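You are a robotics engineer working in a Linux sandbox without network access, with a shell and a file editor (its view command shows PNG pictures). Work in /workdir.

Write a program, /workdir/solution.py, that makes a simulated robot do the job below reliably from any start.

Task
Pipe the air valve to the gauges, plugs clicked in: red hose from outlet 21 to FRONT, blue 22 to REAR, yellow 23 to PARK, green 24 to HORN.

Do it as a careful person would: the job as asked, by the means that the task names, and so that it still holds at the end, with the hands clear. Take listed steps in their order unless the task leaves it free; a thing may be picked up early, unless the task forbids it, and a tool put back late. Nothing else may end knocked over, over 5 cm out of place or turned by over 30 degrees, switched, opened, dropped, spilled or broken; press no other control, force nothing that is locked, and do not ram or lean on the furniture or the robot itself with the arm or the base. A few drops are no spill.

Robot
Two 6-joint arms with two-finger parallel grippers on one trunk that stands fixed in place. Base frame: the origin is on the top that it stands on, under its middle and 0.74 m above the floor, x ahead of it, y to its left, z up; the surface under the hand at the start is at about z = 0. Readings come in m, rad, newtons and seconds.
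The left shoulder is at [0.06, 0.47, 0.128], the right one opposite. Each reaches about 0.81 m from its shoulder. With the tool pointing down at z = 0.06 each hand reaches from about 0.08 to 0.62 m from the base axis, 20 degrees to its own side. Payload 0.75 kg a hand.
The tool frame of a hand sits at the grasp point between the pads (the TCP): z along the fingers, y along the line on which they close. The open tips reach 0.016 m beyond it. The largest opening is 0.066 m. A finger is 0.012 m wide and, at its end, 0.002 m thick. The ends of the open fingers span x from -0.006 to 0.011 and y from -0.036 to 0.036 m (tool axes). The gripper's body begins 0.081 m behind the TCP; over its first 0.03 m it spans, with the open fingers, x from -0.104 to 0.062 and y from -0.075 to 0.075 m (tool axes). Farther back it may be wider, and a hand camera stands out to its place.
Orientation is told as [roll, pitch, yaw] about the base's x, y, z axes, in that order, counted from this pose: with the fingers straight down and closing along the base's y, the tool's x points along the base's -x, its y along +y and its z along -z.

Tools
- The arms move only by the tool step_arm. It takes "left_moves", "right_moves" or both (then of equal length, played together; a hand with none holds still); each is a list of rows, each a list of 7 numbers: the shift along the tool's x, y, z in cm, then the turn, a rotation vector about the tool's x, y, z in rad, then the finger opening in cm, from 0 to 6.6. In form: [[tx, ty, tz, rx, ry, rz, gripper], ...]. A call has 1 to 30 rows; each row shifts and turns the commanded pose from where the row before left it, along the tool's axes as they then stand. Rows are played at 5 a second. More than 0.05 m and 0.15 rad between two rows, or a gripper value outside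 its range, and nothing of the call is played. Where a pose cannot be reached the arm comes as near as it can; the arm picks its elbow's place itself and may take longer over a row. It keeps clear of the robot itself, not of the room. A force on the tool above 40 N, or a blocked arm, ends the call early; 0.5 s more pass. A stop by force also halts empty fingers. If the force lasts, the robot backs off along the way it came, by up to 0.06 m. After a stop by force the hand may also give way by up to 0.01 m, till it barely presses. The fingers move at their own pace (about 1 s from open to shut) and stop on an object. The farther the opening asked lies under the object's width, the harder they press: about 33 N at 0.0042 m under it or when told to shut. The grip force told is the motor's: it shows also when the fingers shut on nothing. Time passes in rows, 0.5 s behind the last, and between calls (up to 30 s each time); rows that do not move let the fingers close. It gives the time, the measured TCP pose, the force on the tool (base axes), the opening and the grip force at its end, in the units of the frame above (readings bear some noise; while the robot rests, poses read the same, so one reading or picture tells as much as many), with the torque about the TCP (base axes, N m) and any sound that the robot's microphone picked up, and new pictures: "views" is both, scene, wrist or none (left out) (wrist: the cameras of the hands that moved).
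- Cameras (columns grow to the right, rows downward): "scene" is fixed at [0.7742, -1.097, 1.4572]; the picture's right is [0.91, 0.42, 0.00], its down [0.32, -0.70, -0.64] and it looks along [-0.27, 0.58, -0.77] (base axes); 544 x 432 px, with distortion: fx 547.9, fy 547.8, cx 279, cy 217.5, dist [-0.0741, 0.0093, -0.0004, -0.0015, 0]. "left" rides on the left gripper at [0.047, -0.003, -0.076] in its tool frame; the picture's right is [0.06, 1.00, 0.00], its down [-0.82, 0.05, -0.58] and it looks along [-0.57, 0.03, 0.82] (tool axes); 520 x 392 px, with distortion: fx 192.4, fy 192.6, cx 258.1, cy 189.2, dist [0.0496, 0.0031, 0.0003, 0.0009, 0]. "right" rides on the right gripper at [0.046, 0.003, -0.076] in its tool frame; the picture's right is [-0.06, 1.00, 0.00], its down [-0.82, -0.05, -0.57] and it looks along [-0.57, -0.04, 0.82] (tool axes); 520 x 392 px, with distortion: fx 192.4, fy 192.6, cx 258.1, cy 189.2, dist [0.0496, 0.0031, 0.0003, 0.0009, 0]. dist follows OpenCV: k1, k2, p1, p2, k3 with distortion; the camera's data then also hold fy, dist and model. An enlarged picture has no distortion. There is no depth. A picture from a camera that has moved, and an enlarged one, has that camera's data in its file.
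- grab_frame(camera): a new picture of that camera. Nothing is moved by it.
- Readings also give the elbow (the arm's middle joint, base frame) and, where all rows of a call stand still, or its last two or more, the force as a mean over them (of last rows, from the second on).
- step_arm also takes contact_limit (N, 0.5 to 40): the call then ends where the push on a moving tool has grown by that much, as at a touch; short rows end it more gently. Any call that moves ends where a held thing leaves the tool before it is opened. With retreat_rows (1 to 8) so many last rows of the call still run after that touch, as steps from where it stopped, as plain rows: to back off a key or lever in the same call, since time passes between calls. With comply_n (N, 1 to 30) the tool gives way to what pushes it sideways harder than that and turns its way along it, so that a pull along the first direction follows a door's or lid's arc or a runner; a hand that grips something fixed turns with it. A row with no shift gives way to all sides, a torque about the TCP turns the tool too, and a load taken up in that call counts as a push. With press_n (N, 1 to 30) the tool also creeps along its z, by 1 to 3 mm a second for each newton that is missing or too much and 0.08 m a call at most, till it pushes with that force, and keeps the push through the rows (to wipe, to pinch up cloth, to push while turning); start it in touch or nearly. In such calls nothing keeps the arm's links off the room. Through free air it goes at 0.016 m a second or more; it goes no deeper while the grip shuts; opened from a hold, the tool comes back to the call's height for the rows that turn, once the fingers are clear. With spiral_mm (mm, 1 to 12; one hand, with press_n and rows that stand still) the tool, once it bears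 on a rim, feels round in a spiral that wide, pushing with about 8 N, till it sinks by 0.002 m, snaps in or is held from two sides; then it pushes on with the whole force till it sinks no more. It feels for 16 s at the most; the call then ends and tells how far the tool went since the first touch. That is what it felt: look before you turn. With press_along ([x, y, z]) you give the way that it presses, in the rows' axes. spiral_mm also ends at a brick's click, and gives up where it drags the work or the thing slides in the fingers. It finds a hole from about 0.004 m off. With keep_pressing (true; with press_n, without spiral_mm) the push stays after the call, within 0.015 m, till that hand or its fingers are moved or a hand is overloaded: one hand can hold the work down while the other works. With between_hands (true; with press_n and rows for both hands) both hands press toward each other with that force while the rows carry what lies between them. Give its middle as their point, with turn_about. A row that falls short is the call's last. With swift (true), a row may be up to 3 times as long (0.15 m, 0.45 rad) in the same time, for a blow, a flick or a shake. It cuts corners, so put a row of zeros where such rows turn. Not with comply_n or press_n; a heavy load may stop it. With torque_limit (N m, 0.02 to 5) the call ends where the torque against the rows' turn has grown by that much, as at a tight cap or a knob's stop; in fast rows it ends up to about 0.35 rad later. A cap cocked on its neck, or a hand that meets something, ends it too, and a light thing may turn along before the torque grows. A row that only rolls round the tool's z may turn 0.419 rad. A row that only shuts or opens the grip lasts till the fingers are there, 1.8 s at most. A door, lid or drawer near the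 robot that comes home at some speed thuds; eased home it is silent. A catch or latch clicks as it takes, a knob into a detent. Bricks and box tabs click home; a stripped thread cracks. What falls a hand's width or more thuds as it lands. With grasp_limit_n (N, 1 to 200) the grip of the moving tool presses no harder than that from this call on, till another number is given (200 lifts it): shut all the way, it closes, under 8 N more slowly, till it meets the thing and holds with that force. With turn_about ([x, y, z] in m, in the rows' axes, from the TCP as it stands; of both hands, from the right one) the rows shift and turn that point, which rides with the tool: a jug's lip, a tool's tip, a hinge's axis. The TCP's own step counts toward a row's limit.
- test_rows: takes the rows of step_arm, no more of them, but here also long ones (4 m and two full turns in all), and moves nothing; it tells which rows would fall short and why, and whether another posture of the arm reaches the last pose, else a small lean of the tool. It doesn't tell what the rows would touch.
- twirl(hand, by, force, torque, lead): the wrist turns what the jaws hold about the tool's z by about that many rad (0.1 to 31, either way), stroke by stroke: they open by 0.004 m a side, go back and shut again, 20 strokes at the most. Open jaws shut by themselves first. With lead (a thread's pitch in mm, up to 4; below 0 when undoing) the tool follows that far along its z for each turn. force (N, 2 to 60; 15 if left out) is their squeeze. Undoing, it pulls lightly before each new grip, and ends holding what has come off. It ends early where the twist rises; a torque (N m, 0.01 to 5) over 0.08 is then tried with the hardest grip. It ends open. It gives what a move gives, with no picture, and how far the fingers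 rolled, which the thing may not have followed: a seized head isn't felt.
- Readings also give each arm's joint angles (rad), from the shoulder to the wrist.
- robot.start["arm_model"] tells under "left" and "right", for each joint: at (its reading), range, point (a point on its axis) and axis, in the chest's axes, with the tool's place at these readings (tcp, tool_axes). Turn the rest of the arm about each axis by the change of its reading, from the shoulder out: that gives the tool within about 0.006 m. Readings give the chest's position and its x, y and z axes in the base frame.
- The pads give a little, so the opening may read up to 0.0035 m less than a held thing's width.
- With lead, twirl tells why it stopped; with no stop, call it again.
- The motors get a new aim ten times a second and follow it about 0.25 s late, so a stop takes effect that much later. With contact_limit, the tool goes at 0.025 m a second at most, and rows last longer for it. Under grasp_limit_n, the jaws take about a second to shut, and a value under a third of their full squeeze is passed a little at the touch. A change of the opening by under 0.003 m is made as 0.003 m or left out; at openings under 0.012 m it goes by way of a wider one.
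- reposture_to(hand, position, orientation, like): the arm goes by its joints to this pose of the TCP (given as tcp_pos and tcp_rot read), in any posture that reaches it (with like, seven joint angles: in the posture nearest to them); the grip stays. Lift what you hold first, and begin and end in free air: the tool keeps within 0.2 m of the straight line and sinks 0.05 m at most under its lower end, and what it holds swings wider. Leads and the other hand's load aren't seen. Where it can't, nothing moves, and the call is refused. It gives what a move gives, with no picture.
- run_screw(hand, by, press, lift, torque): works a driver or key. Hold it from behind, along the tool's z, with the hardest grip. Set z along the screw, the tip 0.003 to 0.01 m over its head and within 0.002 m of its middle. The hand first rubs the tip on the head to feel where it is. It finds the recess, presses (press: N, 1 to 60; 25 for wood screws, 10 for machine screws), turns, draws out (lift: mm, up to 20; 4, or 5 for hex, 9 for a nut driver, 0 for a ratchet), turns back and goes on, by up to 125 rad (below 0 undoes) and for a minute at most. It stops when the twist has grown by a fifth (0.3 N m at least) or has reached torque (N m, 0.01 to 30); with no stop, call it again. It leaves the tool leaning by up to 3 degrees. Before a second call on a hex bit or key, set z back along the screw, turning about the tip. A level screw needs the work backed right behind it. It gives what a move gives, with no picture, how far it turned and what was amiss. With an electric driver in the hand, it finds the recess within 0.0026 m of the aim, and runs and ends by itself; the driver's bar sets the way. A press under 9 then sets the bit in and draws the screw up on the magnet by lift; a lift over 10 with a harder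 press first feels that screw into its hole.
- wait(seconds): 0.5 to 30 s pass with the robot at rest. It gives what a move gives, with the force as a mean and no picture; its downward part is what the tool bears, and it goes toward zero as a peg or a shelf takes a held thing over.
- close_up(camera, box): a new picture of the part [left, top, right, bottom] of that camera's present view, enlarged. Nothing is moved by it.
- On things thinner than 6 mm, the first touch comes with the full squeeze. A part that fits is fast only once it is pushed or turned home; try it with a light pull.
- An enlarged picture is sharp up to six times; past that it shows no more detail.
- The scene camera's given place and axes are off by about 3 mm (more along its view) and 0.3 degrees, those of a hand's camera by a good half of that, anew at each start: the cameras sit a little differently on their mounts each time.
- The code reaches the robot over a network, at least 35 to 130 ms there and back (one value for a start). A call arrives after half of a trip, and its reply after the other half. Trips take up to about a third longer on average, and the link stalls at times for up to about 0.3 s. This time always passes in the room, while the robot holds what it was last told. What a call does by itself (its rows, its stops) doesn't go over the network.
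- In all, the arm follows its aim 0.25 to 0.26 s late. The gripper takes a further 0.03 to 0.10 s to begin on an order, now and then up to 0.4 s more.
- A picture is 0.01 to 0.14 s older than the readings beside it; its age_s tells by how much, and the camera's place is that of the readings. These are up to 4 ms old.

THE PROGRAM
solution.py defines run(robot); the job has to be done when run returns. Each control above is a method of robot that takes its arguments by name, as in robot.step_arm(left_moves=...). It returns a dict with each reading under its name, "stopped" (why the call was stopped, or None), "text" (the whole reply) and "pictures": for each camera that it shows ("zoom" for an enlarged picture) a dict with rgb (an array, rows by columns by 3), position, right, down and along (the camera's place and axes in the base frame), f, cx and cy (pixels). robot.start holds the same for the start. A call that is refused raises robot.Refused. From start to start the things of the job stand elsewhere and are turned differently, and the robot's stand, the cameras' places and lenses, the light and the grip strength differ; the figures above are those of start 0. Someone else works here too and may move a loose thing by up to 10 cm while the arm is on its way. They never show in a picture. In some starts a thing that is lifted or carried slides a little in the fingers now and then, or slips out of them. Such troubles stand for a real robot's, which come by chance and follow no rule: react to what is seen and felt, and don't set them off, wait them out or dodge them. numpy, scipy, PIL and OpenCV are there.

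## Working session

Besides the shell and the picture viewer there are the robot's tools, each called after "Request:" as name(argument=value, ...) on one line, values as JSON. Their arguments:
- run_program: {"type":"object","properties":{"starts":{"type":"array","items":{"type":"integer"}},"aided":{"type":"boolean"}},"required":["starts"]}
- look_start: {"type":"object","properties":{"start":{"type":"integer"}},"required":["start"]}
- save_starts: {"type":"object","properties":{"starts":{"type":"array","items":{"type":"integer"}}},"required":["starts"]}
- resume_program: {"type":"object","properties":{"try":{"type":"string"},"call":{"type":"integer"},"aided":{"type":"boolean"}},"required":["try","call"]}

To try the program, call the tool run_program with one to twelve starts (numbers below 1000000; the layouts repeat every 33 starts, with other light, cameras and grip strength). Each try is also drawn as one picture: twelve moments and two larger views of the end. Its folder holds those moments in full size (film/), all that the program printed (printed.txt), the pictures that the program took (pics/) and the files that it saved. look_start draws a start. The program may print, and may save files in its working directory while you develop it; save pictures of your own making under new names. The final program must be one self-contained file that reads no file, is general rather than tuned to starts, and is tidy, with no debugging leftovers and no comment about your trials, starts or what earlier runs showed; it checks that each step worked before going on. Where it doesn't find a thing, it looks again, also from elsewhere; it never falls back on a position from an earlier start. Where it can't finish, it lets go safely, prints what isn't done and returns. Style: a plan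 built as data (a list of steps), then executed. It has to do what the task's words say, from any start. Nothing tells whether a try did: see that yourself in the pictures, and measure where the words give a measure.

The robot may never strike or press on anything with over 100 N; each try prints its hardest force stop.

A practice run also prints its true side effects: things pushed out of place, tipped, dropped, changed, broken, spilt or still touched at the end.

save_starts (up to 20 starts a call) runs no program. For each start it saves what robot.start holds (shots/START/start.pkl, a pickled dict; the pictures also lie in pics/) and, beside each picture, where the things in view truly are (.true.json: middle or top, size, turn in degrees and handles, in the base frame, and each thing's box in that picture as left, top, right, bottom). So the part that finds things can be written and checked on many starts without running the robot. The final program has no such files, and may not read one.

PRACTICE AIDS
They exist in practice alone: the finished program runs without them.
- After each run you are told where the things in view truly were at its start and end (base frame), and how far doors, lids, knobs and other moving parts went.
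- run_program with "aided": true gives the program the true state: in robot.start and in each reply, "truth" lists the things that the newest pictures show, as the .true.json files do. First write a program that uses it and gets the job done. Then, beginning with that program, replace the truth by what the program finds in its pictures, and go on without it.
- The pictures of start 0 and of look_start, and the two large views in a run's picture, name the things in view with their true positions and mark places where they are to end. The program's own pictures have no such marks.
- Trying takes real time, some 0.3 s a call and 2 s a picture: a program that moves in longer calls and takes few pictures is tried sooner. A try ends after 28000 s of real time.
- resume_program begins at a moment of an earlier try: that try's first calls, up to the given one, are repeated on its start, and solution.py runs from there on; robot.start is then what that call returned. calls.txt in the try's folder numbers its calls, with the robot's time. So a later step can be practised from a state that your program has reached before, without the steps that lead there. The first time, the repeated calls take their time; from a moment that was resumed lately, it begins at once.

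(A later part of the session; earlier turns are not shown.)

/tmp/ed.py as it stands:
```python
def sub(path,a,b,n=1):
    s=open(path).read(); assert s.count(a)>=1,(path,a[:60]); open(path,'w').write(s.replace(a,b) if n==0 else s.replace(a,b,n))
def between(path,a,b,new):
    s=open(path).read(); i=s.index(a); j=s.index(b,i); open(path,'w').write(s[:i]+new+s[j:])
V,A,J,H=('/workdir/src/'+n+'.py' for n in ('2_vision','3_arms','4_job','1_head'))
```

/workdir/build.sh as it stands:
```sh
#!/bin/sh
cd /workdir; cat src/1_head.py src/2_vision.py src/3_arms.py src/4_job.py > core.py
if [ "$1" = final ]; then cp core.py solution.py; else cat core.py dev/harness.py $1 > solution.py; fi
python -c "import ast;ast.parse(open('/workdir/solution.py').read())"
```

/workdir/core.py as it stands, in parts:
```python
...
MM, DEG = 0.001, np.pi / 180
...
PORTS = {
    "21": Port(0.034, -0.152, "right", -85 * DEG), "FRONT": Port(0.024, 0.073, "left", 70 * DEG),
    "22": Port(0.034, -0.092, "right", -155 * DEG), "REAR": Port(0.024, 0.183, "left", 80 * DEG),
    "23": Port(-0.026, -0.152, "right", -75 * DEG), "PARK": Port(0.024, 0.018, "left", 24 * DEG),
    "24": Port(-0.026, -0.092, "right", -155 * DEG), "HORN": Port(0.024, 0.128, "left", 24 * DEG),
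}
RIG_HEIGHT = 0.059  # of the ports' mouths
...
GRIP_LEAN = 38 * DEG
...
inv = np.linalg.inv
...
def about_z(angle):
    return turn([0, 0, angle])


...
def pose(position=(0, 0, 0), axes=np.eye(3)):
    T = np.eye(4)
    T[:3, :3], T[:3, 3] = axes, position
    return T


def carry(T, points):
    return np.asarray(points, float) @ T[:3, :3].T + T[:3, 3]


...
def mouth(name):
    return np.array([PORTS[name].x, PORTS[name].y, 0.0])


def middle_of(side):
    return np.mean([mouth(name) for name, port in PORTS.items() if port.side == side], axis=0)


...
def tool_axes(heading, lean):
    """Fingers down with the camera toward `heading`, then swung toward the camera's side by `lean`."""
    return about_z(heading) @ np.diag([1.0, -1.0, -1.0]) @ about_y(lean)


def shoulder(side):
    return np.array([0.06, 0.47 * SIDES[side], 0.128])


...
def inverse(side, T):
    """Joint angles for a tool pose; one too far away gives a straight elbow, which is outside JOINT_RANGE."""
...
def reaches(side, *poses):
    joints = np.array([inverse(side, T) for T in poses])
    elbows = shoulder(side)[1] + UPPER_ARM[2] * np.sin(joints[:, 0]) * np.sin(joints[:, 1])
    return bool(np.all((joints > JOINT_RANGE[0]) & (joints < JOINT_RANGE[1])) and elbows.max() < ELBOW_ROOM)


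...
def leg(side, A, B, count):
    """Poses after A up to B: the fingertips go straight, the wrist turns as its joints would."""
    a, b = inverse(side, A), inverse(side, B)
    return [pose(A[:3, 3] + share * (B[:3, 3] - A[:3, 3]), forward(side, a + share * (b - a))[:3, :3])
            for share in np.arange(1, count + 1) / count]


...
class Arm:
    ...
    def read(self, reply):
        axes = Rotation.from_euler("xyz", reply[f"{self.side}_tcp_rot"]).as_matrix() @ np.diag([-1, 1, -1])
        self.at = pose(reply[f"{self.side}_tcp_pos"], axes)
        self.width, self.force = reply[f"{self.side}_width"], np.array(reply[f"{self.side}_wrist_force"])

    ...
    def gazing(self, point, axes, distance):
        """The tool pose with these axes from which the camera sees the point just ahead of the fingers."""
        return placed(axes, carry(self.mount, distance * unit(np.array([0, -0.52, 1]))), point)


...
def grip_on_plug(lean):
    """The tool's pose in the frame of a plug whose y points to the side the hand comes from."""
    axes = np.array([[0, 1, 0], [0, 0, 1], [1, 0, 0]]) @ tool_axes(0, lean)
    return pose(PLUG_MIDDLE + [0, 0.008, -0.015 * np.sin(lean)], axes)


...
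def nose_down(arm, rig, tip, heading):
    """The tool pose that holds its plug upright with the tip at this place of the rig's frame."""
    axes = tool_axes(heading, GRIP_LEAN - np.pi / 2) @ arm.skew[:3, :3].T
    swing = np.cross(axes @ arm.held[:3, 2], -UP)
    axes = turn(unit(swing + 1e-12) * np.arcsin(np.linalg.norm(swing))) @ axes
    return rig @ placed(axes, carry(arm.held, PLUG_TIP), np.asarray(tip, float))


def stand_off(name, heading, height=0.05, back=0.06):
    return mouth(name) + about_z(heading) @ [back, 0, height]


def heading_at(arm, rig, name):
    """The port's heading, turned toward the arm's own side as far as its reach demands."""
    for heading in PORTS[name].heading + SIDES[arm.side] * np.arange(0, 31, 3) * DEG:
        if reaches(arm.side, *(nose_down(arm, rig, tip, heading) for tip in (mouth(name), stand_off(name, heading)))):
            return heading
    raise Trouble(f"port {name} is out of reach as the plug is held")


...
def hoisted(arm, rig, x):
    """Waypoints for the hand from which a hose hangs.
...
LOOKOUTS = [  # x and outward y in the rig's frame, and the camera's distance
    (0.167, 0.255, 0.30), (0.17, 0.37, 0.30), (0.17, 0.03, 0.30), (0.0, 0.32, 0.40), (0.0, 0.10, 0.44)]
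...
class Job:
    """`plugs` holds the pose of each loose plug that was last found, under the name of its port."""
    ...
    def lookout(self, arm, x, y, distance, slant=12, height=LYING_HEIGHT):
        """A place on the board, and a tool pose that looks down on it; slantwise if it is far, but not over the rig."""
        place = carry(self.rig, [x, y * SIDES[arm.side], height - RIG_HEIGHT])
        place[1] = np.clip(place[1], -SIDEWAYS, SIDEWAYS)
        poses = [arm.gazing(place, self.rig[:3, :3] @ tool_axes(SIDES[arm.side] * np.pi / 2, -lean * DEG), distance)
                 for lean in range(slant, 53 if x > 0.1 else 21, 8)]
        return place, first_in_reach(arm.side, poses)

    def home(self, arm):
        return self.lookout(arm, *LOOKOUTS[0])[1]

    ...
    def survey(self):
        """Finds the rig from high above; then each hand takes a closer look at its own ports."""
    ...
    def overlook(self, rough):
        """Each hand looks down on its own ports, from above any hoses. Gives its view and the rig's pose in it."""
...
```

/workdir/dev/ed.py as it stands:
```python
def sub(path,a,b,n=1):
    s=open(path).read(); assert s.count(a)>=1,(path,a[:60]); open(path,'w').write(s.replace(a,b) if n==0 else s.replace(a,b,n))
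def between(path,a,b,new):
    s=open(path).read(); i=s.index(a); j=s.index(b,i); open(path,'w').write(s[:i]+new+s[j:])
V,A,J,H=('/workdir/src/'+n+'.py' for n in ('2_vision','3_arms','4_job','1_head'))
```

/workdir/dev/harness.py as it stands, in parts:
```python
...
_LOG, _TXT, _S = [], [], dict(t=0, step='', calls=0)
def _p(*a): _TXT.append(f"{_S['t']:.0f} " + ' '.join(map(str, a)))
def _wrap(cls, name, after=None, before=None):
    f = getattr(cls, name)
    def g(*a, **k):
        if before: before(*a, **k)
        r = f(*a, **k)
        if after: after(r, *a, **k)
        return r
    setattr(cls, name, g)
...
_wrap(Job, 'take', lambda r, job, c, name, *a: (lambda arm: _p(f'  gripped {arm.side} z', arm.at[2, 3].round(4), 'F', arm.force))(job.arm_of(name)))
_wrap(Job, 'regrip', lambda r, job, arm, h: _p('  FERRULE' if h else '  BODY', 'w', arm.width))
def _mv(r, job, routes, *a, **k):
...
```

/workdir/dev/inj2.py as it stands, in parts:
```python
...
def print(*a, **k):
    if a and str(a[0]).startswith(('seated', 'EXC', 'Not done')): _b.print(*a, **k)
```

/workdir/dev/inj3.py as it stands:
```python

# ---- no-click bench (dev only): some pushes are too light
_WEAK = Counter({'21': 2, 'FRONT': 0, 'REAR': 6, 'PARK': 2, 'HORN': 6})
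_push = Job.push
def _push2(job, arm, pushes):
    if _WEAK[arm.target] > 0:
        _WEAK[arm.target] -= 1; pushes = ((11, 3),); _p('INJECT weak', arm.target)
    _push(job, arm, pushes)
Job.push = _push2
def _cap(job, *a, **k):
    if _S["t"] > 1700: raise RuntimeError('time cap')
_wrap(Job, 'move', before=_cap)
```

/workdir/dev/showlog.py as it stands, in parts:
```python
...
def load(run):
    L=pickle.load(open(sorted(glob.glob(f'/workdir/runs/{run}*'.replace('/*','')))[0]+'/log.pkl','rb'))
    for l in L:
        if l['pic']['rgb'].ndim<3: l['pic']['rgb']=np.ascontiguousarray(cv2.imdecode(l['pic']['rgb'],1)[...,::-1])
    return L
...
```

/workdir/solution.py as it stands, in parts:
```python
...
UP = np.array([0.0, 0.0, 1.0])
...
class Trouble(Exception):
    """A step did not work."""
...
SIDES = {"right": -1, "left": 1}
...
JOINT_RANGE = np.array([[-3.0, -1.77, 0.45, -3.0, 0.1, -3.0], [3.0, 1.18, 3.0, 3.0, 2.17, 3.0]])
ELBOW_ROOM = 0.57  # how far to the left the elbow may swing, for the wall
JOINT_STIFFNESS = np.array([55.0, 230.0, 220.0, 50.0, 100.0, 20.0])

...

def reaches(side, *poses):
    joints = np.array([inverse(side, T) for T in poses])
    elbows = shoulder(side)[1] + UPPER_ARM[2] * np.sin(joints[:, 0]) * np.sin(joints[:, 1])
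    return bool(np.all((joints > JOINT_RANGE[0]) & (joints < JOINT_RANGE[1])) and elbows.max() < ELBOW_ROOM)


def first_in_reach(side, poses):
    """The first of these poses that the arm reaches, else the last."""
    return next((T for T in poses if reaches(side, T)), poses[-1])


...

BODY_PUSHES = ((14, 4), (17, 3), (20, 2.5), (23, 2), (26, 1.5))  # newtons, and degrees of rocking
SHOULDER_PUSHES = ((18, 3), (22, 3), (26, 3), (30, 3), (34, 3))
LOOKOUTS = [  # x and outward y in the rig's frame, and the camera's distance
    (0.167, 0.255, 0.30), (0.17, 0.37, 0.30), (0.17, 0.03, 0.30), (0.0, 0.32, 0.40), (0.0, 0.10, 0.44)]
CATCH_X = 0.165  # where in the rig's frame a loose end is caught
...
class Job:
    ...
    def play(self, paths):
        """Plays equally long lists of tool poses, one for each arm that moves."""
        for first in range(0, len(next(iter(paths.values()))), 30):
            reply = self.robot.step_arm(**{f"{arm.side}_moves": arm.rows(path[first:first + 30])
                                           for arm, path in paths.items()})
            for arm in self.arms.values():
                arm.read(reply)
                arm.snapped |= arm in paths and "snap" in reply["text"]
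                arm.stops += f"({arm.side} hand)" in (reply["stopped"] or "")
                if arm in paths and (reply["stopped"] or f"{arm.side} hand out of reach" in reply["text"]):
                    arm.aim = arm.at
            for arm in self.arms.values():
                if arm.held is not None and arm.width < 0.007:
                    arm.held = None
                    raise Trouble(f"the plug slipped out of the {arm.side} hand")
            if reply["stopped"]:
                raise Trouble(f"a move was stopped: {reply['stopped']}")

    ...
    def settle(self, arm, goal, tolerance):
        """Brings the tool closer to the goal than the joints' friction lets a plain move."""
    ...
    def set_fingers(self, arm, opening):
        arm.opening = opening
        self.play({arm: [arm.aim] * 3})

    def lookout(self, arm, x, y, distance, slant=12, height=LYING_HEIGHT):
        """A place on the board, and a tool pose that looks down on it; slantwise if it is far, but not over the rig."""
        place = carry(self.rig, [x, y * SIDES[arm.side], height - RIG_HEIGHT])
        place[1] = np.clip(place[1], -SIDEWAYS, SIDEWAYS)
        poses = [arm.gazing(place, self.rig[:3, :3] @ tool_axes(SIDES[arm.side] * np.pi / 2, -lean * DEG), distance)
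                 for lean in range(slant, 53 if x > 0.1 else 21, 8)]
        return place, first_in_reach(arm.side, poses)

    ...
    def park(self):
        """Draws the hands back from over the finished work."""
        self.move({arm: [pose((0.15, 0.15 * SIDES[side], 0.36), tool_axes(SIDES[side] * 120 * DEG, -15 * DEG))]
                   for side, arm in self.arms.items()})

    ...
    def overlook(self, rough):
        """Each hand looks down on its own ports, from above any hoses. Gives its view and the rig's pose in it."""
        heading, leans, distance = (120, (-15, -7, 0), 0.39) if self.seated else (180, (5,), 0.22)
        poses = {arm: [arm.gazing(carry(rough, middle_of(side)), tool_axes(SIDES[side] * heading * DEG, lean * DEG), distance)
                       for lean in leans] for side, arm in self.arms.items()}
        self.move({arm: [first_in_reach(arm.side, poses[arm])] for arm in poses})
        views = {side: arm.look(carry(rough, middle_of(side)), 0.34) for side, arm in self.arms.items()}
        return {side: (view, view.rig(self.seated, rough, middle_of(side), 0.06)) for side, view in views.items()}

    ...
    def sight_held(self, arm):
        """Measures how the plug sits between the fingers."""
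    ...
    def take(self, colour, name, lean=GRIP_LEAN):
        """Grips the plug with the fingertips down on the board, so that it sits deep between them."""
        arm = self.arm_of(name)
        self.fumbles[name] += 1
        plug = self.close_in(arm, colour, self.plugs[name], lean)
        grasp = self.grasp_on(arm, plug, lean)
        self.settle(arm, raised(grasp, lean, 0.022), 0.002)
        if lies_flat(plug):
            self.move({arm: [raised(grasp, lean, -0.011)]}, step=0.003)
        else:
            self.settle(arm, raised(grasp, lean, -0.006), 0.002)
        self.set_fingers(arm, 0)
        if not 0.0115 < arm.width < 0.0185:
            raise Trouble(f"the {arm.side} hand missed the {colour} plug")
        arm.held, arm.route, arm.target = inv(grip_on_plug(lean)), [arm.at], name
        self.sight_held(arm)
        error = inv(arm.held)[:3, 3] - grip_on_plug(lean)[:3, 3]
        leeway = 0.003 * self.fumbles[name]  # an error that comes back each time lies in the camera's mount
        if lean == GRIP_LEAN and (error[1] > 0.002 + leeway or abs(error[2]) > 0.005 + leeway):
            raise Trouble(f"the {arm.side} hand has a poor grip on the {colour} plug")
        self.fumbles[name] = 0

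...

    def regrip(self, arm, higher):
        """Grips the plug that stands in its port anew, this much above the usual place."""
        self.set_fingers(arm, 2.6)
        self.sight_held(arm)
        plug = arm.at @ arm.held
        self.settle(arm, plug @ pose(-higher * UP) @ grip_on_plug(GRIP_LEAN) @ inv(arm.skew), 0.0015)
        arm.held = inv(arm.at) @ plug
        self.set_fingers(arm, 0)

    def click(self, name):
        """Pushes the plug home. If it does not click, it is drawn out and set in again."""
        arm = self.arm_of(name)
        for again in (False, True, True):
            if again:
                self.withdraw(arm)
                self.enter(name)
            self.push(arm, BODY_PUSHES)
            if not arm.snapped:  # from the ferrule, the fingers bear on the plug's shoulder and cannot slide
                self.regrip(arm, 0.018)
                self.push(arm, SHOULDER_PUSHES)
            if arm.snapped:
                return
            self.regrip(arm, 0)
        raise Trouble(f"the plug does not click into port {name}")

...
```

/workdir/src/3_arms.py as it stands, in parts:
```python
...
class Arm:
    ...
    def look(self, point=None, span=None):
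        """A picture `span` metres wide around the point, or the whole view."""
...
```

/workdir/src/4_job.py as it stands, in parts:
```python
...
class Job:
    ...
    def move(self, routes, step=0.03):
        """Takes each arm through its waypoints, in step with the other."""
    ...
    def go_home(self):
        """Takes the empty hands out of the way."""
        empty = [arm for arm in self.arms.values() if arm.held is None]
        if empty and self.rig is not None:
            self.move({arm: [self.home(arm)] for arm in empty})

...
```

View /workdir/view/a.png

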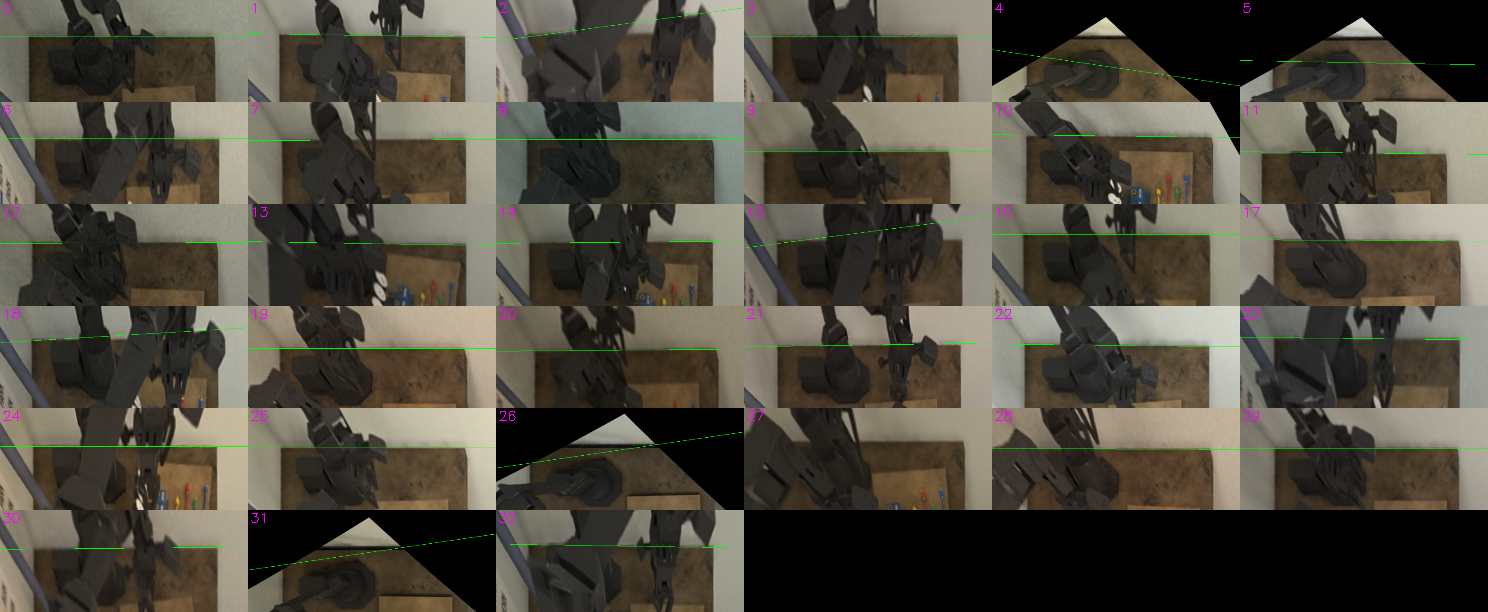

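```bash
cd /workdir && cat > dev/elbow_all.py <<'EOF'
import pickle, numpy as np, glob, sys, json
exec(open('/workdir/core.py').read())
wall=pickle.load(open('/tmp/wall.pkl','rb'))
def ey(T,side='left'):
    q=inverse(side,T); return shoulder(side)[1]+0.3*np.sin(q[0])*np.sin(q[1])
def swing(A,B): return max(ey(P) for P in leg('left',A,B,10))
class R: pass
rows=[]
for n in range(33):
    s=pickle.load(open(f'/workdir/shots/{n}/start.pkl','rb')); R.start=s
    tr=[t for f in glob.glob(f'/workdir/shots/{n}/pics/*.true.json') for t in (lambda j: j if isinstance(j,list) else j.get('things',[]))(json.load(open(f))) if 'test rig' in t['name']][0]
    c=tr.get('centre') or tr.get('middle') or tr.get('top'); yaw=[v for k,v in tr.items() if 'yaw' in k or 'turn' in k][0]
    job=Job(R); job.rig=rig=pose((c[0]-0.002,c[1],RIG_HEIGHT),about_z((yaw-90)*DEG)); arm=job.arms['left']; home=job.home(arm); job.lane=0.15
    out={}
    for i,l in enumerate(LOOKOUTS):
        T=job.lookout(arm,*l)[1]; out[f'l{i}']=swing(home,T)*(1 if reaches('left',T) else -1)
    class Stop(Exception): pass
    got=[]
    def mv(routes,**k): got.append(routes[arm][-1]); raise Stop
    job.move=mv
    for name,f in (('srv',lambda: job.survey()),('ov0',lambda: job.overlook(rig)),('insp',lambda:(job.seated.add('21'),job.overlook(rig))),('park',job.park)):
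        try: f()
        except Stop: pass
        out[name]=swing(got[-2] if name=='park' else home,got[-1])*(1 if reaches('left',got[-1]) else -1)
    arm.held=inv(grip_on_plug(GRIP_LEAN))
    e=[]
    for name in ('FRONT','REAR','PARK','HORN'):
        h=heading_at(arm,rig,name)
        e.append(max(ey(nose_down(arm,rig,tip,hh)) for tip,hh in ((mouth(name),h),(stand_off(name,h),h),((0.11,0.13,0.17),80*DEG),((0.08,min(PORTS[name].y+0.05,0.18),0.17),75*DEG))))
    out['ports']=max(e); H=hoisted(arm,rig,0.145); out['hoist']=max(swing(a,b) for a,b in zip(H,H[1:]))
    rows.append(list(out.values()))
    print(f'{n:2d} edge {wall[n][0]:.2f} rig {c[0]:.2f} {c[1]:+.2f} {yaw:.0f}',' '.join(f'{k} {v:.3f}' for k,v in out.items() if abs(v)>0.505 or v<0))
print(dict(zip(out,np.abs(rows).max(0).round(3).tolist())))
EOF
./build.sh final; python dev/elbow_all.py
```

```text
 0 edge 0.64 rig 0.26 -0.01 93 l3 0.510 park 0.520
 1 edge 0.64 rig 0.24 +0.06 87 l4 0.513 insp 0.544 park 0.544
 2 edge 0.67 rig 0.26 -0.09 91 l3 0.534 park 0.520
 3 edge 0.64 rig 0.25 +0.04 88 l4 0.508 insp 0.537 park 0.537
 4 edge 0.52 rig 0.26 -0.09 96 l3 0.558 park 0.520
 5 edge 0.52 rig 0.27 -0.04 89 l3 0.507 park 0.520
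 6 edge 0.64 rig 0.25 -0.00 92 insp 0.513 park 0.520
 7 edge 0.63 rig 0.26 -0.03 92 l3 0.515 park 0.520
 8 edge 0.63 rig 0.23 -0.07 91 l3 0.545 park 0.520
 9 edge 0.58 rig 0.22 -0.05 93 l3 0.561 park 0.520 ports 0.510
10 edge 0.65 rig 0.24 +0.15 89 l4 0.524 insp 0.562 park 0.578
11 edge 0.57 rig 0.23 -0.01 94 l3 0.531 insp 0.517 park 0.520
12 edge 0.63 rig 0.26 +0.01 88 insp 0.511 park 0.520
13 edge 0.63 rig 0.25 +0.16 83 insp 0.544 park 0.566
14 edge 0.63 rig 0.24 +0.12 87 l4 0.525 insp 0.563 park 0.568
15 edge 0.66 rig 0.25 -0.08 95 l3 0.555 park 0.520
16 edge 0.66 rig 0.26 -0.07 90 l3 0.522 park 0.520
17 edge 0.64 rig 0.23 -0.04 92 l3 0.536 park 0.520
18 edge 0.66 rig 0.25 +0.04 88 l4 0.506 insp 0.534 park 0.536
19 edge 0.61 rig 0.29 -0.04 90 park 0.520
20 edge 0.60 rig 0.25 +0.05 91 l4 0.515 insp 0.542 park 0.543
21 edge 0.62 rig 0.24 -0.04 94 l3 0.543 park 0.520
22 edge 0.63 rig 0.23 -0.04 95 l3 0.558 park 0.520 ports 0.510
23 edge 0.66 rig 0.26 +0.00 88 insp 0.508 park 0.520
24 edge 0.63 rig 0.27 +0.14 86 l4 0.507 insp 0.542 park 0.558
25 edge 0.62 rig 0.26 -0.02 92 l3 0.514 park 0.520
26 edge 0.59 rig 0.27 +0.01 91 insp 0.509 park 0.521
27 edge 0.65 rig 0.28 +0.08 94 l4 0.515 insp 0.539 park 0.544
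28 edge 0.62 rig 0.26 -0.04 87 l3 0.505 park 0.520
29 edge 0.62 rig 0.27 -0.02 90 park 0.520
30 edge 0.63 rig 0.25 -0.04 96 l3 0.545 park 0.520
31 edge 0.59 rig 0.25 +0.02 89 insp 0.524 park 0.527
32 edge 0.64 rig 0.27 -0.05 89 l3 0.509 park 0.520
{'l0': 0.478, 'l1': 0.483, 'l2': 0.473, 'l3': 0.561, 'l4': 0.525, 'srv': 0.478, 'ov0': 0.491, 'insp': 0.563, 'park': 0.578, 'ports': 0.51, 'hoist': 0.476}
```

```bash
cd /workdir && cat > /tmp/alt.py <<'EOF'
import pickle, numpy as np, glob, sys, json
exec(open('/workdir/core.py').read())
ELBOW_ROOM=9
def ey(T,side='left'):
    q=inverse(side,T); return shoulder(side)[1]+0.3*np.sin(q[0])*np.sin(q[1])
def swing(A,B): return max(ey(P) for P in leg('left',A,B,10))
class R: pass
res={}
def add(k,v,ok): res.setdefault(k,[]).append((v,ok))
for n in range(33):
    s=pickle.load(open(f'/workdir/shots/{n}/start.pkl','rb')); R.start=s
    tr=[t for f in glob.glob(f'/workdir/shots/{n}/pics/*.true.json') for t in (lambda j: j if isinstance(j,list) else j.get('things',[]))(json.load(open(f))) if 'test rig' in t['name']][0]
    c=tr.get('centre') or tr.get('middle') or tr.get('top'); yaw=[v for k,v in tr.items() if 'yaw' in k or 'turn' in k][0]
    job=Job(R); job.rig=rig=pose((c[0]-0.002,c[1],RIG_HEIGHT),about_z((yaw-90)*DEG)); job.lane=0.15
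    arm=job.arms['left']; home=job.home(arm)
    for l in ((0.0,0.32,0.40),(0.0,0.32,0.34),(0.03,0.32,0.36),(0.0,0.10,0.44),(0.02,0.10,0.42)):
        for sl in (12,4,-4):
            T=job.lookout(arm,*l,sl)[1]; add(('look',l,sl),swing(home,T),reaches('left',T) and reaches('right',job.lookout(job.arms['right'],*l,sl)[1]))
    for hd in (120,150,180):
      for lean in (-15,-7,0,8):
        T=arm.gazing(carry(rig,middle_of('left')),tool_axes(hd*DEG,lean*DEG),0.39); add(('insp',hd,lean),swing(home,T),reaches('left',T))
for x,y,z,hd,lean in ((0.15,0.15,0.36,120,-15),(0.18,0.15,0.36,120,-15),(0.18,0.13,0.36,120,-5),(0.20,0.15,0.36,120,-15),(0.15,0.15,0.36,120,0),(0.15,0.15,0.33,120,0)):
    T=pose((x,y,z),tool_axes(hd*DEG,lean*DEG)); add(('park',x,y,z,hd,lean),ey(T),reaches('left',T))
for k,v in res.items(): v=np.array(v); print(k, v[:,0].max().round(3), 'median', np.median(v[:,0]).round(3), 'reach', int(v[:,1].sum()))
EOF
python /tmp/alt.py
```

```text
('look', (0.0, 0.32, 0.4), 12) 0.561 median 0.505 reach 33
('look', (0.0, 0.32, 0.4), 4) 0.565 median 0.517 reach 33
('look', (0.0, 0.32, 0.4), -4) 0.544 median 0.515 reach 33
('look', (0.0, 0.32, 0.34), 12) 0.575 median 0.518 reach 33
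('look', (0.0, 0.32, 0.34), 4) 0.573 median 0.525 reach 33
('look', (0.0, 0.32, 0.34), -4) 0.554 median 0.524 reach 33
('look', (0.03, 0.32, 0.36), 12) 0.547 median 0.502 reach 33
('look', (0.03, 0.32, 0.36), 4) 0.55 median 0.507 reach 33
('look', (0.03, 0.32, 0.36), -4) 0.533 median 0.505 reach 33
('look', (0.0, 0.1, 0.44), 12) 0.525 median 0.486 reach 33
('look', (0.0, 0.1, 0.44), 4) 0.524 median 0.472 reach 33
('look', (0.0, 0.1, 0.44), -4) 0.499 median 0.472 reach 33
('look', (0.02, 0.1, 0.42), 12) 0.518 median 0.479 reach 33
('look', (0.02, 0.1, 0.42), 4) 0.517 median 0.466 reach 33
('look', (0.02, 0.1, 0.42), -4) 0.494 median 0.466 reach 33
('insp', 120, -15) 0.563 median 0.501 reach 33
('insp', 120, -7) 0.536 median 0.468 reach 28
('insp', 120, 0) 0.5 median 0.464 reach 9
('insp', 120, 8) 0.478 median 0.461 reach 0
('insp', 150, -15) 0.603 median 0.49 reach 33
('insp', 150, -7) 0.544 median 0.468 reach 24
('insp', 150, 0) 0.5 median 0.464 reach 9
('insp', 150, 8) 0.476 median 0.461 reach 0
('insp', 180, -15) 0.571 median 0.471 reach 27
('insp', 180, -7) 0.533 median 0.466 reach 15
('insp', 180, 0) 0.5 median 0.464 reach 9
('insp', 180, 8) 0.477 median 0.462 reach 1
('park', 0.15, 0.15, 0.36, 120, -15) 0.52 median 0.52 reach 1
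('park', 0.18, 0.15, 0.36, 120, -15) 0.511 median 0.511 reach 1
('park', 0.18, 0.13, 0.36, 120, -5) 0.455 median 0.455 reach 1
('park', 0.2, 0.15, 0.36, 120, -15) 0.503 median 0.503 reach 1
('park', 0.15, 0.15, 0.36, 120, 0) 0.466 median 0.466 reach 1
('park', 0.15, 0.15, 0.33, 120, 0) 0.48 median 0.48 reach 1
```

```bash
cd /workdir/dev && python - <<'EOF'
from ed import *
sub(A, '''ELBOW_ROOM = 0.57  # how far to the left the elbow may swing, for the wall
''', '''ELBOW_ROOM, LOOKING_ROOM = 0.555, 0.52  # how far the elbow may swing toward the wall: at work, and just for a look
''')
sub(A, 'def reaches(side, *poses):', 'def reaches(side, *poses, room=ELBOW_ROOM):')
sub(A, 'elbows.max() < ELBOW_ROOM)', 'elbows.max() < room)')
sub(A, 'def first_in_reach(side, poses):', 'def first_in_reach(side, poses, room=ELBOW_ROOM):')
sub(A, 'if reaches(side, T)), poses[-1])', 'if reaches(side, T, room=room)), poses[-1])')
sub(J, '''                 for lean in range(slant, 53 if x > 0.1 else 21, 8)]
        return place, first_in_reach(arm.side, poses)''', '''                 for lean in (range(slant, 53, 8) if x > 0.1 else range(slant, -13, -8))]
        return place, first_in_reach(arm.side, poses, LOOKING_ROOM)''')
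sub(J, '(0.0, 0.32, 0.40), (0.0, 0.10, 0.44)]', '(0.03, 0.32, 0.40), (0.02, 0.10, 0.44)]')
sub(J, 'first_in_reach(arm.side, poses[arm])]', 'first_in_reach(arm.side, poses[arm], LOOKING_ROOM)]')
sub(J, '(120, (-15, -7, 0), 0.39)', '(120, range(-15, 6, 3), 0.39)')
sub(J, 'pose((0.15, 0.15 * SIDES[side], 0.36), tool_axes(SIDES[side] * 120 * DEG, -15 * DEG))', 'pose((0.15, 0.15 * SIDES[side], 0.36), tool_axes(SIDES[side] * 120 * DEG, -5 * DEG))')
sub(J, '''BODY_PUSHES = ''', '''Hold = namedtuple("Hold", "higher narrowest widest")  # a place to grip a plug, and how the fingers then read
BODY, FERRULE = Hold(0.0, 0.0115, 0.0185), Hold(0.017, 0.007, 0.0105)
BODY_PUSHES = ''')
sub(J, 'if not 0.0115 < arm.width < 0.0185:', 'if not BODY.narrowest < arm.width < BODY.widest:')
sub(J, 'if arm.held is not None and arm.width < 0.007:', 'if arm.held is not None and arm.width < FERRULE.narrowest:')
between(J, '    def regrip(self, arm, higher):', '    def click', '''    def regrip(self, arm, hold):
        """Grips the plug that stands in its port anew, higher or lower till the fingers' width fits that hold."""
        higher = hold.higher
        for _ in range(4):
            self.set_fingers(arm, 2.6)
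            self.sight_held(arm)
            plug = arm.at @ arm.held
            self.settle(arm, plug @ pose(-higher * UP) @ grip_on_plug(GRIP_LEAN) @ inv(arm.skew), 0.0015)
            arm.held = None  # a miss is no slip
            self.set_fingers(arm, 0)
            arm.held = inv(arm.at) @ plug
            if hold.narrowest < arm.width < hold.widest:
                return
            higher += 0.0025 * np.sign(arm.width - hold.narrowest)
        raise Trouble(f"the {arm.side} hand finds no new grip on its plug")

''')
sub(J, 'self.regrip(arm, 0.018)', 'self.regrip(arm, FERRULE)')
sub(J, 'self.regrip(arm, 0)', 'self.regrip(arm, BODY)')
sub('/workdir/dev/harness.py', "'  FERRULE' if h else '  BODY'", "'  FERRULE' if h.higher else '  BODY'")
EOF
cd .. && ./build.sh final && python dev/elbow_all.py | awk 'NF>7 || /\{/'
```

```text
 2 edge 0.67 rig 0.26 -0.09 91 l3 0.516
 3 edge 0.64 rig 0.25 +0.04 88 insp 0.515 park 0.514
 6 edge 0.64 rig 0.25 -0.00 92 insp 0.513 park 0.511
 9 edge 0.58 rig 0.22 -0.05 93 l3 0.512 ports 0.510
10 edge 0.65 rig 0.24 +0.15 89 l4 0.513 insp 0.515 park 0.517
11 edge 0.57 rig 0.23 -0.01 94 l3 0.513 insp 0.517 park 0.511
12 edge 0.63 rig 0.26 +0.01 88 insp 0.511 park 0.510
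13 edge 0.63 rig 0.25 +0.16 83 insp 0.516 park 0.522
14 edge 0.63 rig 0.24 +0.12 87 l4 0.513 insp 0.515 park 0.516
16 edge 0.66 rig 0.26 -0.07 90 l3 0.506
17 edge 0.64 rig 0.23 -0.04 92 l3 0.518
18 edge 0.66 rig 0.25 +0.04 88 insp 0.513 park 0.512
21 edge 0.62 rig 0.24 -0.04 94 l3 0.511
22 edge 0.63 rig 0.23 -0.04 95 l3 0.517 ports 0.510
23 edge 0.66 rig 0.26 +0.00 88 insp 0.508 park 0.507
24 edge 0.63 rig 0.27 +0.14 86 insp 0.520 park 0.524
26 edge 0.59 rig 0.27 +0.01 91 insp 0.509 park 0.509
30 edge 0.63 rig 0.25 -0.04 96 l3 0.509
{'l0': 0.478, 'l1': 0.483, 'l2': 0.473, 'l3': 0.518, 'l4': 0.513, 'srv': 0.478, 'ov0': 0.491, 'insp': 0.52, 'park': 0.524, 'ports': 0.51, 'hoist': 0.476}
```

```bash
cd /workdir && cat >> dev/inj3.py <<'EOF'
def _tour(r, job):
    if _S.get('toured'): return
    _S['toured'] = True; _p('STEP tour')
    for l in LOOKOUTS:
        for arm in job.arms.values():
            job.move({o: [job.lookout(arm, *l)[1] if o is arm else job.home(o)] for o in job.arms.values()})
            if l[0] < 0.1: arm.look(job.lookout(arm, *l)[0], 0.42)
    job.go_home()
_wrap(Job, 'survey', _tour)
EOF
./build.sh dev/inj3.py
```

```text
(no output)
```

Request:
run_program(starts=[405,407,416,426], aided=true)

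```text
start 405: the program ran to its end; ended at 1497 s after 709 calls; force stops 0; side effects: none; picture: runs/059_start405/film.png
truly, at the start (base frame, m): red air hose middle [0.363, -0.013, 0.016]; red hose plug middle [0.377, -0.266, 0.019], turned -86.0 degrees; red hose plug middle [0.351, 0.241, 0.019], turned -85.0 degrees; blue air hose middle [0.443, -0.009, 0.016]; blue hose plug middle [0.457, -0.262, 0.019], turned -86.0 degrees; blue hose plug middle [0.431, 0.245, 0.019], turned -86.0 degrees; yellow air hose middle [0.327, -0.079, 0.016]; yellow hose plug middle [0.34, -0.332, 0.019], turned -86.0 degrees; yellow hose plug middle [0.315, 0.175, 0.019], turned -86.0 degrees; green air hose middle [0.407, -0.075, 0.016]; green hose plug middle [0.42, -0.328, 0.019], turned -86.0 degrees; green hose plug middle [0.395, 0.179, 0.019], turned -86.0 degrees; air valve test rig middle [0.22, -0.052, 0.058], turned 93.0 degrees; air valve job board middle [0.308, -0.047, 0.006], turned 93.0 degrees
truly, at the end (base frame, m): red air hose middle [0.234, -0.08, 0.193]; red hose plug middle [0.252, -0.196, 0.07], turned 126.0 degrees; red hose plug middle [0.227, 0.028, 0.07], turned 99.0 degrees; blue air hose middle [0.223, 0.001, 0.188]; blue hose plug middle [0.248, -0.136, 0.07], turned 67.0 degrees; blue hose plug middle [0.22, 0.138, 0.07], turned 57.0 degrees; yellow air hose middle [0.221, -0.114, 0.198]; yellow hose plug middle [0.192, -0.2, 0.07], turned 138.0 degrees; yellow hose plug middle [0.231, -0.027, 0.07], turned 55.0 degrees; green air hose middle [0.205, -0.025, 0.194]; green hose plug middle [0.188, -0.14, 0.07], turned 61.0 degrees; green hose plug middle [0.223, 0.083, 0.07], turned -4.0 degrees; air valve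 test rig middle [0.21, -0.048, 0.058], turned 94.0 degrees; air valve job board middle [0.308, -0.048, 0.006], turned 93.0 degrees
590s [enter REAR] Step click did not work: the plug does not click into port REAR.
1016s [take green HORN] Step pick_up did not work: the plug slipped out of the right hand.
1393s [enter HORN] Step click did not work: the plug does not click into port HORN.
seated 8 real 3350

start 407: the program ran to its end; ended at 1112 s after 512 calls; force stops 6, the hardest at 53 N; side effects: none; picture: runs/059_start407/film.png
truly, at the start (base frame, m): red air hose middle [0.373, 0.027, 0.016]; red hose plug middle [0.389, -0.226, 0.019], turned -86.0 degrees; red hose plug middle [0.357, 0.28, 0.019], turned -85.0 degrees; blue air hose middle [0.452, 0.032, 0.016]; blue hose plug middle [0.469, -0.22, 0.019], turned -85.0 degrees; blue hose plug middle [0.437, 0.286, 0.019], turned -85.0 degrees; yellow air hose middle [0.337, -0.039, 0.016]; yellow hose plug middle [0.353, -0.292, 0.019], turned -86.0 degrees; yellow hose plug middle [0.321, 0.214, 0.019], turned -85.0 degrees; green air hose middle [0.417, -0.034, 0.016]; green hose plug middle [0.433, -0.287, 0.019], turned -86.0 degrees; green hose plug middle [0.401, 0.219, 0.019], turned -85.0 degrees; air valve test rig middle [0.23, -0.014, 0.058], turned 94.0 degrees; air valve job board middle [0.317, -0.008, 0.006], turned 94.0 degrees
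truly, at the end (base frame, m): red air hose middle [0.23, -0.072, 0.188]; red hose plug middle [0.27, -0.163, 0.07], turned 71.0 degrees; red hose plug middle [0.246, 0.061, 0.071], turned 76.0 degrees; blue air hose middle [0.23, 0.083, 0.085]; blue hose plug middle [0.266, -0.102, 0.07], turned 59.0 degrees; blue hose plug middle [0.248, 0.315, 0.02], turned 159.0 degrees; yellow air hose middle [0.336, -0.039, 0.016]; yellow hose plug middle [0.348, -0.292, 0.019], turned -87.0 degrees; yellow hose plug middle [0.322, 0.214, 0.019], turned -87.0 degrees; green air hose middle [0.417, -0.034, 0.016]; green hose plug middle [0.433, -0.287, 0.019], turned -86.0 degrees; green hose plug middle [0.401, 0.219, 0.019], turned -86.0 degrees; air valve job board middle [0.317, -0.009, 0.006], turned 94.0 degrees; air valve test rig middle [0.229, -0.015, 0.058], turned 93.0 degrees
84s [take red FRONT] Step pick_up did not work: the plug slipped out of the right hand.
573s [enter REAR] Step click did not work: the plug slipped out of the left hand.
647s [take blue REAR 0.0] Step pick_up did not work: a move was stopped: stopped in row 1 (left hand): the force on the tool passed its limit at 47 N (the readings are from after the stop); the commanded pose is now the measured one.
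719s [take blue REAR 0.0] Step pick_up did not work: a move was stopped: stopped in row 1 (left hand): the force on the tool passed its limit at 53 N (the readings are from after the stop); the commanded pose is now the measured one.
785s [take blue REAR 0.0] Step pick_up did not work: a move was stopped: stopped in row 1 (left hand): the force on the tool passed its limit at 47 N (the readings are from after the stop); the commanded pose is now the measured one.
854s [take blue REAR 0.0] Step pick_up did not work: a move was stopped: stopped in row 1 (left hand): the force on the tool passed its limit at 48 N (the readings are from after the stop); the commanded pose is now the measured one.
894s [take blue REAR 0.0] Step pick_up did not work: a move was stopped: stopped in row 1 (left hand): the force on the tool passed its limit at 45 N (the readings are from after the stop); the commanded pose is now the measured one.
913s [take blue REAR 0.2617993877991494] Step pick_up did not work: the left hand cannot grip the plug where it lies.
936s [take blue REAR 0.2617993877991494] Step pick_up did not work: the left hand cannot grip the plug where it lies.
1016s [take blue REAR 0.0] Step pick_up did not work: a move was stopped: stopped in row 1 (left hand): the force on the tool passed its limit at 42 N (the readings are from after the stop); the commanded pose is now the measured one.
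1045s [take blue REAR 0.2617993877991494] Step pick_up did not work: the left hand cannot grip the plug where it lies.
1077s [take blue REAR 0.2617993877991494] Step pick_up did not work: the left hand cannot grip the plug where it lies.
1101s [take blue REAR 0.2617993877991494] Step pick_up did not work: the left hand cannot grip the plug where it lies.
Not done: the blue hose is not clicked into REAR.
Not done: the yellow hose is not clicked into 23.
Not done: the yellow hose is not clicked into PARK.
Not done: the green hose is not clicked into 24.
Not done: the green hose is not clicked into HORN.
seated 3 real 2024

start 416: the program ran to its end; ended at 1485 s after 724 calls; force stops 0; side effects: none; picture: runs/059_start416/film.png
truly, at the start (base frame, m): red air hose middle [0.398, 0.088, 0.016]; red hose plug middle [0.402, -0.166, 0.019], turned -89.0 degrees; red hose plug middle [0.396, 0.341, 0.019], turned -88.0 degrees; blue air hose middle [0.478, 0.088, 0.016]; blue hose plug middle [0.482, -0.165, 0.019], turned -88.0 degrees; blue hose plug middle [0.476, 0.342, 0.019], turned -88.0 degrees; yellow air hose middle [0.359, 0.023, 0.016]; yellow hose plug middle [0.363, -0.23, 0.019], turned -89.0 degrees; yellow hose plug middle [0.357, 0.277, 0.019], turned -88.0 degrees; green air hose middle [0.439, 0.024, 0.016]; green hose plug middle [0.443, -0.229, 0.019], turned -89.0 degrees; green hose plug middle [0.437, 0.278, 0.019], turned -88.0 degrees; air valve test rig middle [0.253, 0.054, 0.058], turned 91.0 degrees; air valve job board middle [0.341, 0.055, 0.006], turned 91.0 degrees
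truly, at the end (base frame, m): red air hose middle [0.275, 0.015, 0.195]; red hose plug middle [0.286, -0.097, 0.07], turned 96.0 degrees; red hose plug middle [0.273, 0.128, 0.07], turned 74.0 degrees; blue air hose middle [0.269, 0.102, 0.188]; blue hose plug middle [0.285, -0.036, 0.07], turned 62.0 degrees; blue hose plug middle [0.272, 0.238, 0.07], turned 56.0 degrees; yellow air hose middle [0.258, -0.012, 0.199]; yellow hose plug middle [0.226, -0.097, 0.07], turned 80.0 degrees; yellow hose plug middle [0.274, 0.074, 0.071], turned -4.0 degrees; green air hose middle [0.252, 0.073, 0.196]; green hose plug middle [0.225, -0.037, 0.07], turned 35.0 degrees; green hose plug middle [0.273, 0.184, 0.071], turned 85.0 degrees; air valve test rig middle [0.252, 0.053, 0.058], turned 91.0 degrees; air valve job board middle [0.341, 0.055, 0.006], turned 91.0 degrees
622s [enter REAR] Step click did not work: the plug does not click into port REAR.
675s [take blue REAR] Step pick_up did not work: the left hand missed the blue plug.
695s [find blue ['REAR']] Step pick_up did not work: a blue plug is out of reach.
1377s [enter HORN] Step click did not work: the plug does not click into port HORN.
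seated 8 real 3328

start 426: the program ran to its end; ended at 1334 s after 635 calls; force stops 0; side effects: none; picture: runs/059_start426/film.png
truly, at the start (base frame, m): red air hose middle [0.394, 0.01, 0.016]; red hose plug middle [0.423, -0.242, 0.019], turned -83.0 degrees; red hose plug middle [0.367, 0.262, 0.019], turned -82.0 degrees; blue air hose middle [0.474, 0.019, 0.016]; blue hose plug middle [0.502, -0.233, 0.019], turned -83.0 degrees; blue hose plug middle [0.447, 0.271, 0.019], turned -82.0 degrees; yellow air hose middle [0.362, -0.058, 0.016]; yellow hose plug middle [0.39, -0.31, 0.019], turned -83.0 degrees; yellow hose plug middle [0.335, 0.194, 0.019], turned -82.0 degrees; green air hose middle [0.441, -0.049, 0.016]; green hose plug middle [0.47, -0.301, 0.019], turned -83.0 degrees; green hose plug middle [0.414, 0.203, 0.019], turned -82.0 degrees; air valve test rig middle [0.253, -0.037, 0.058], turned 96.0 degrees; air valve job board middle [0.341, -0.028, 0.006], turned 96.0 degrees
truly, at the end (base frame, m): red air hose middle [0.27, -0.053, 0.195]; red hose plug middle [0.294, -0.165, 0.071], turned 118.0 degrees; red hose plug middle [0.25, 0.057, 0.07], turned 87.0 degrees; blue air hose middle [0.251, 0.03, 0.188]; blue hose plug middle [0.285, -0.105, 0.07], turned 48.0 degrees; blue hose plug middle [0.233, 0.165, 0.07], turned 65.0 degrees; yellow air hose middle [0.258, -0.085, 0.199]; yellow hose plug middle [0.235, -0.174, 0.071], turned 84.0 degrees; yellow hose plug middle [0.258, 0.002, 0.07], turned 61.0 degrees; green air hose middle [0.235, 0.002, 0.195]; green hose plug middle [0.226, -0.114, 0.07], turned 61.0 degrees; green hose plug middle [0.241, 0.111, 0.07], turned 2.0 degrees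; air valve test rig middle [0.24, -0.021, 0.058], turned 99.0 degrees; air valve job board middle [0.34, -0.028, 0.006], turned 96.0 degrees
545s [enter REAR] Step click did not work: the plug does not click into port REAR.
1229s [enter HORN] Step click did not work: the plug does not click into port HORN.
seated 8 real 3125
```

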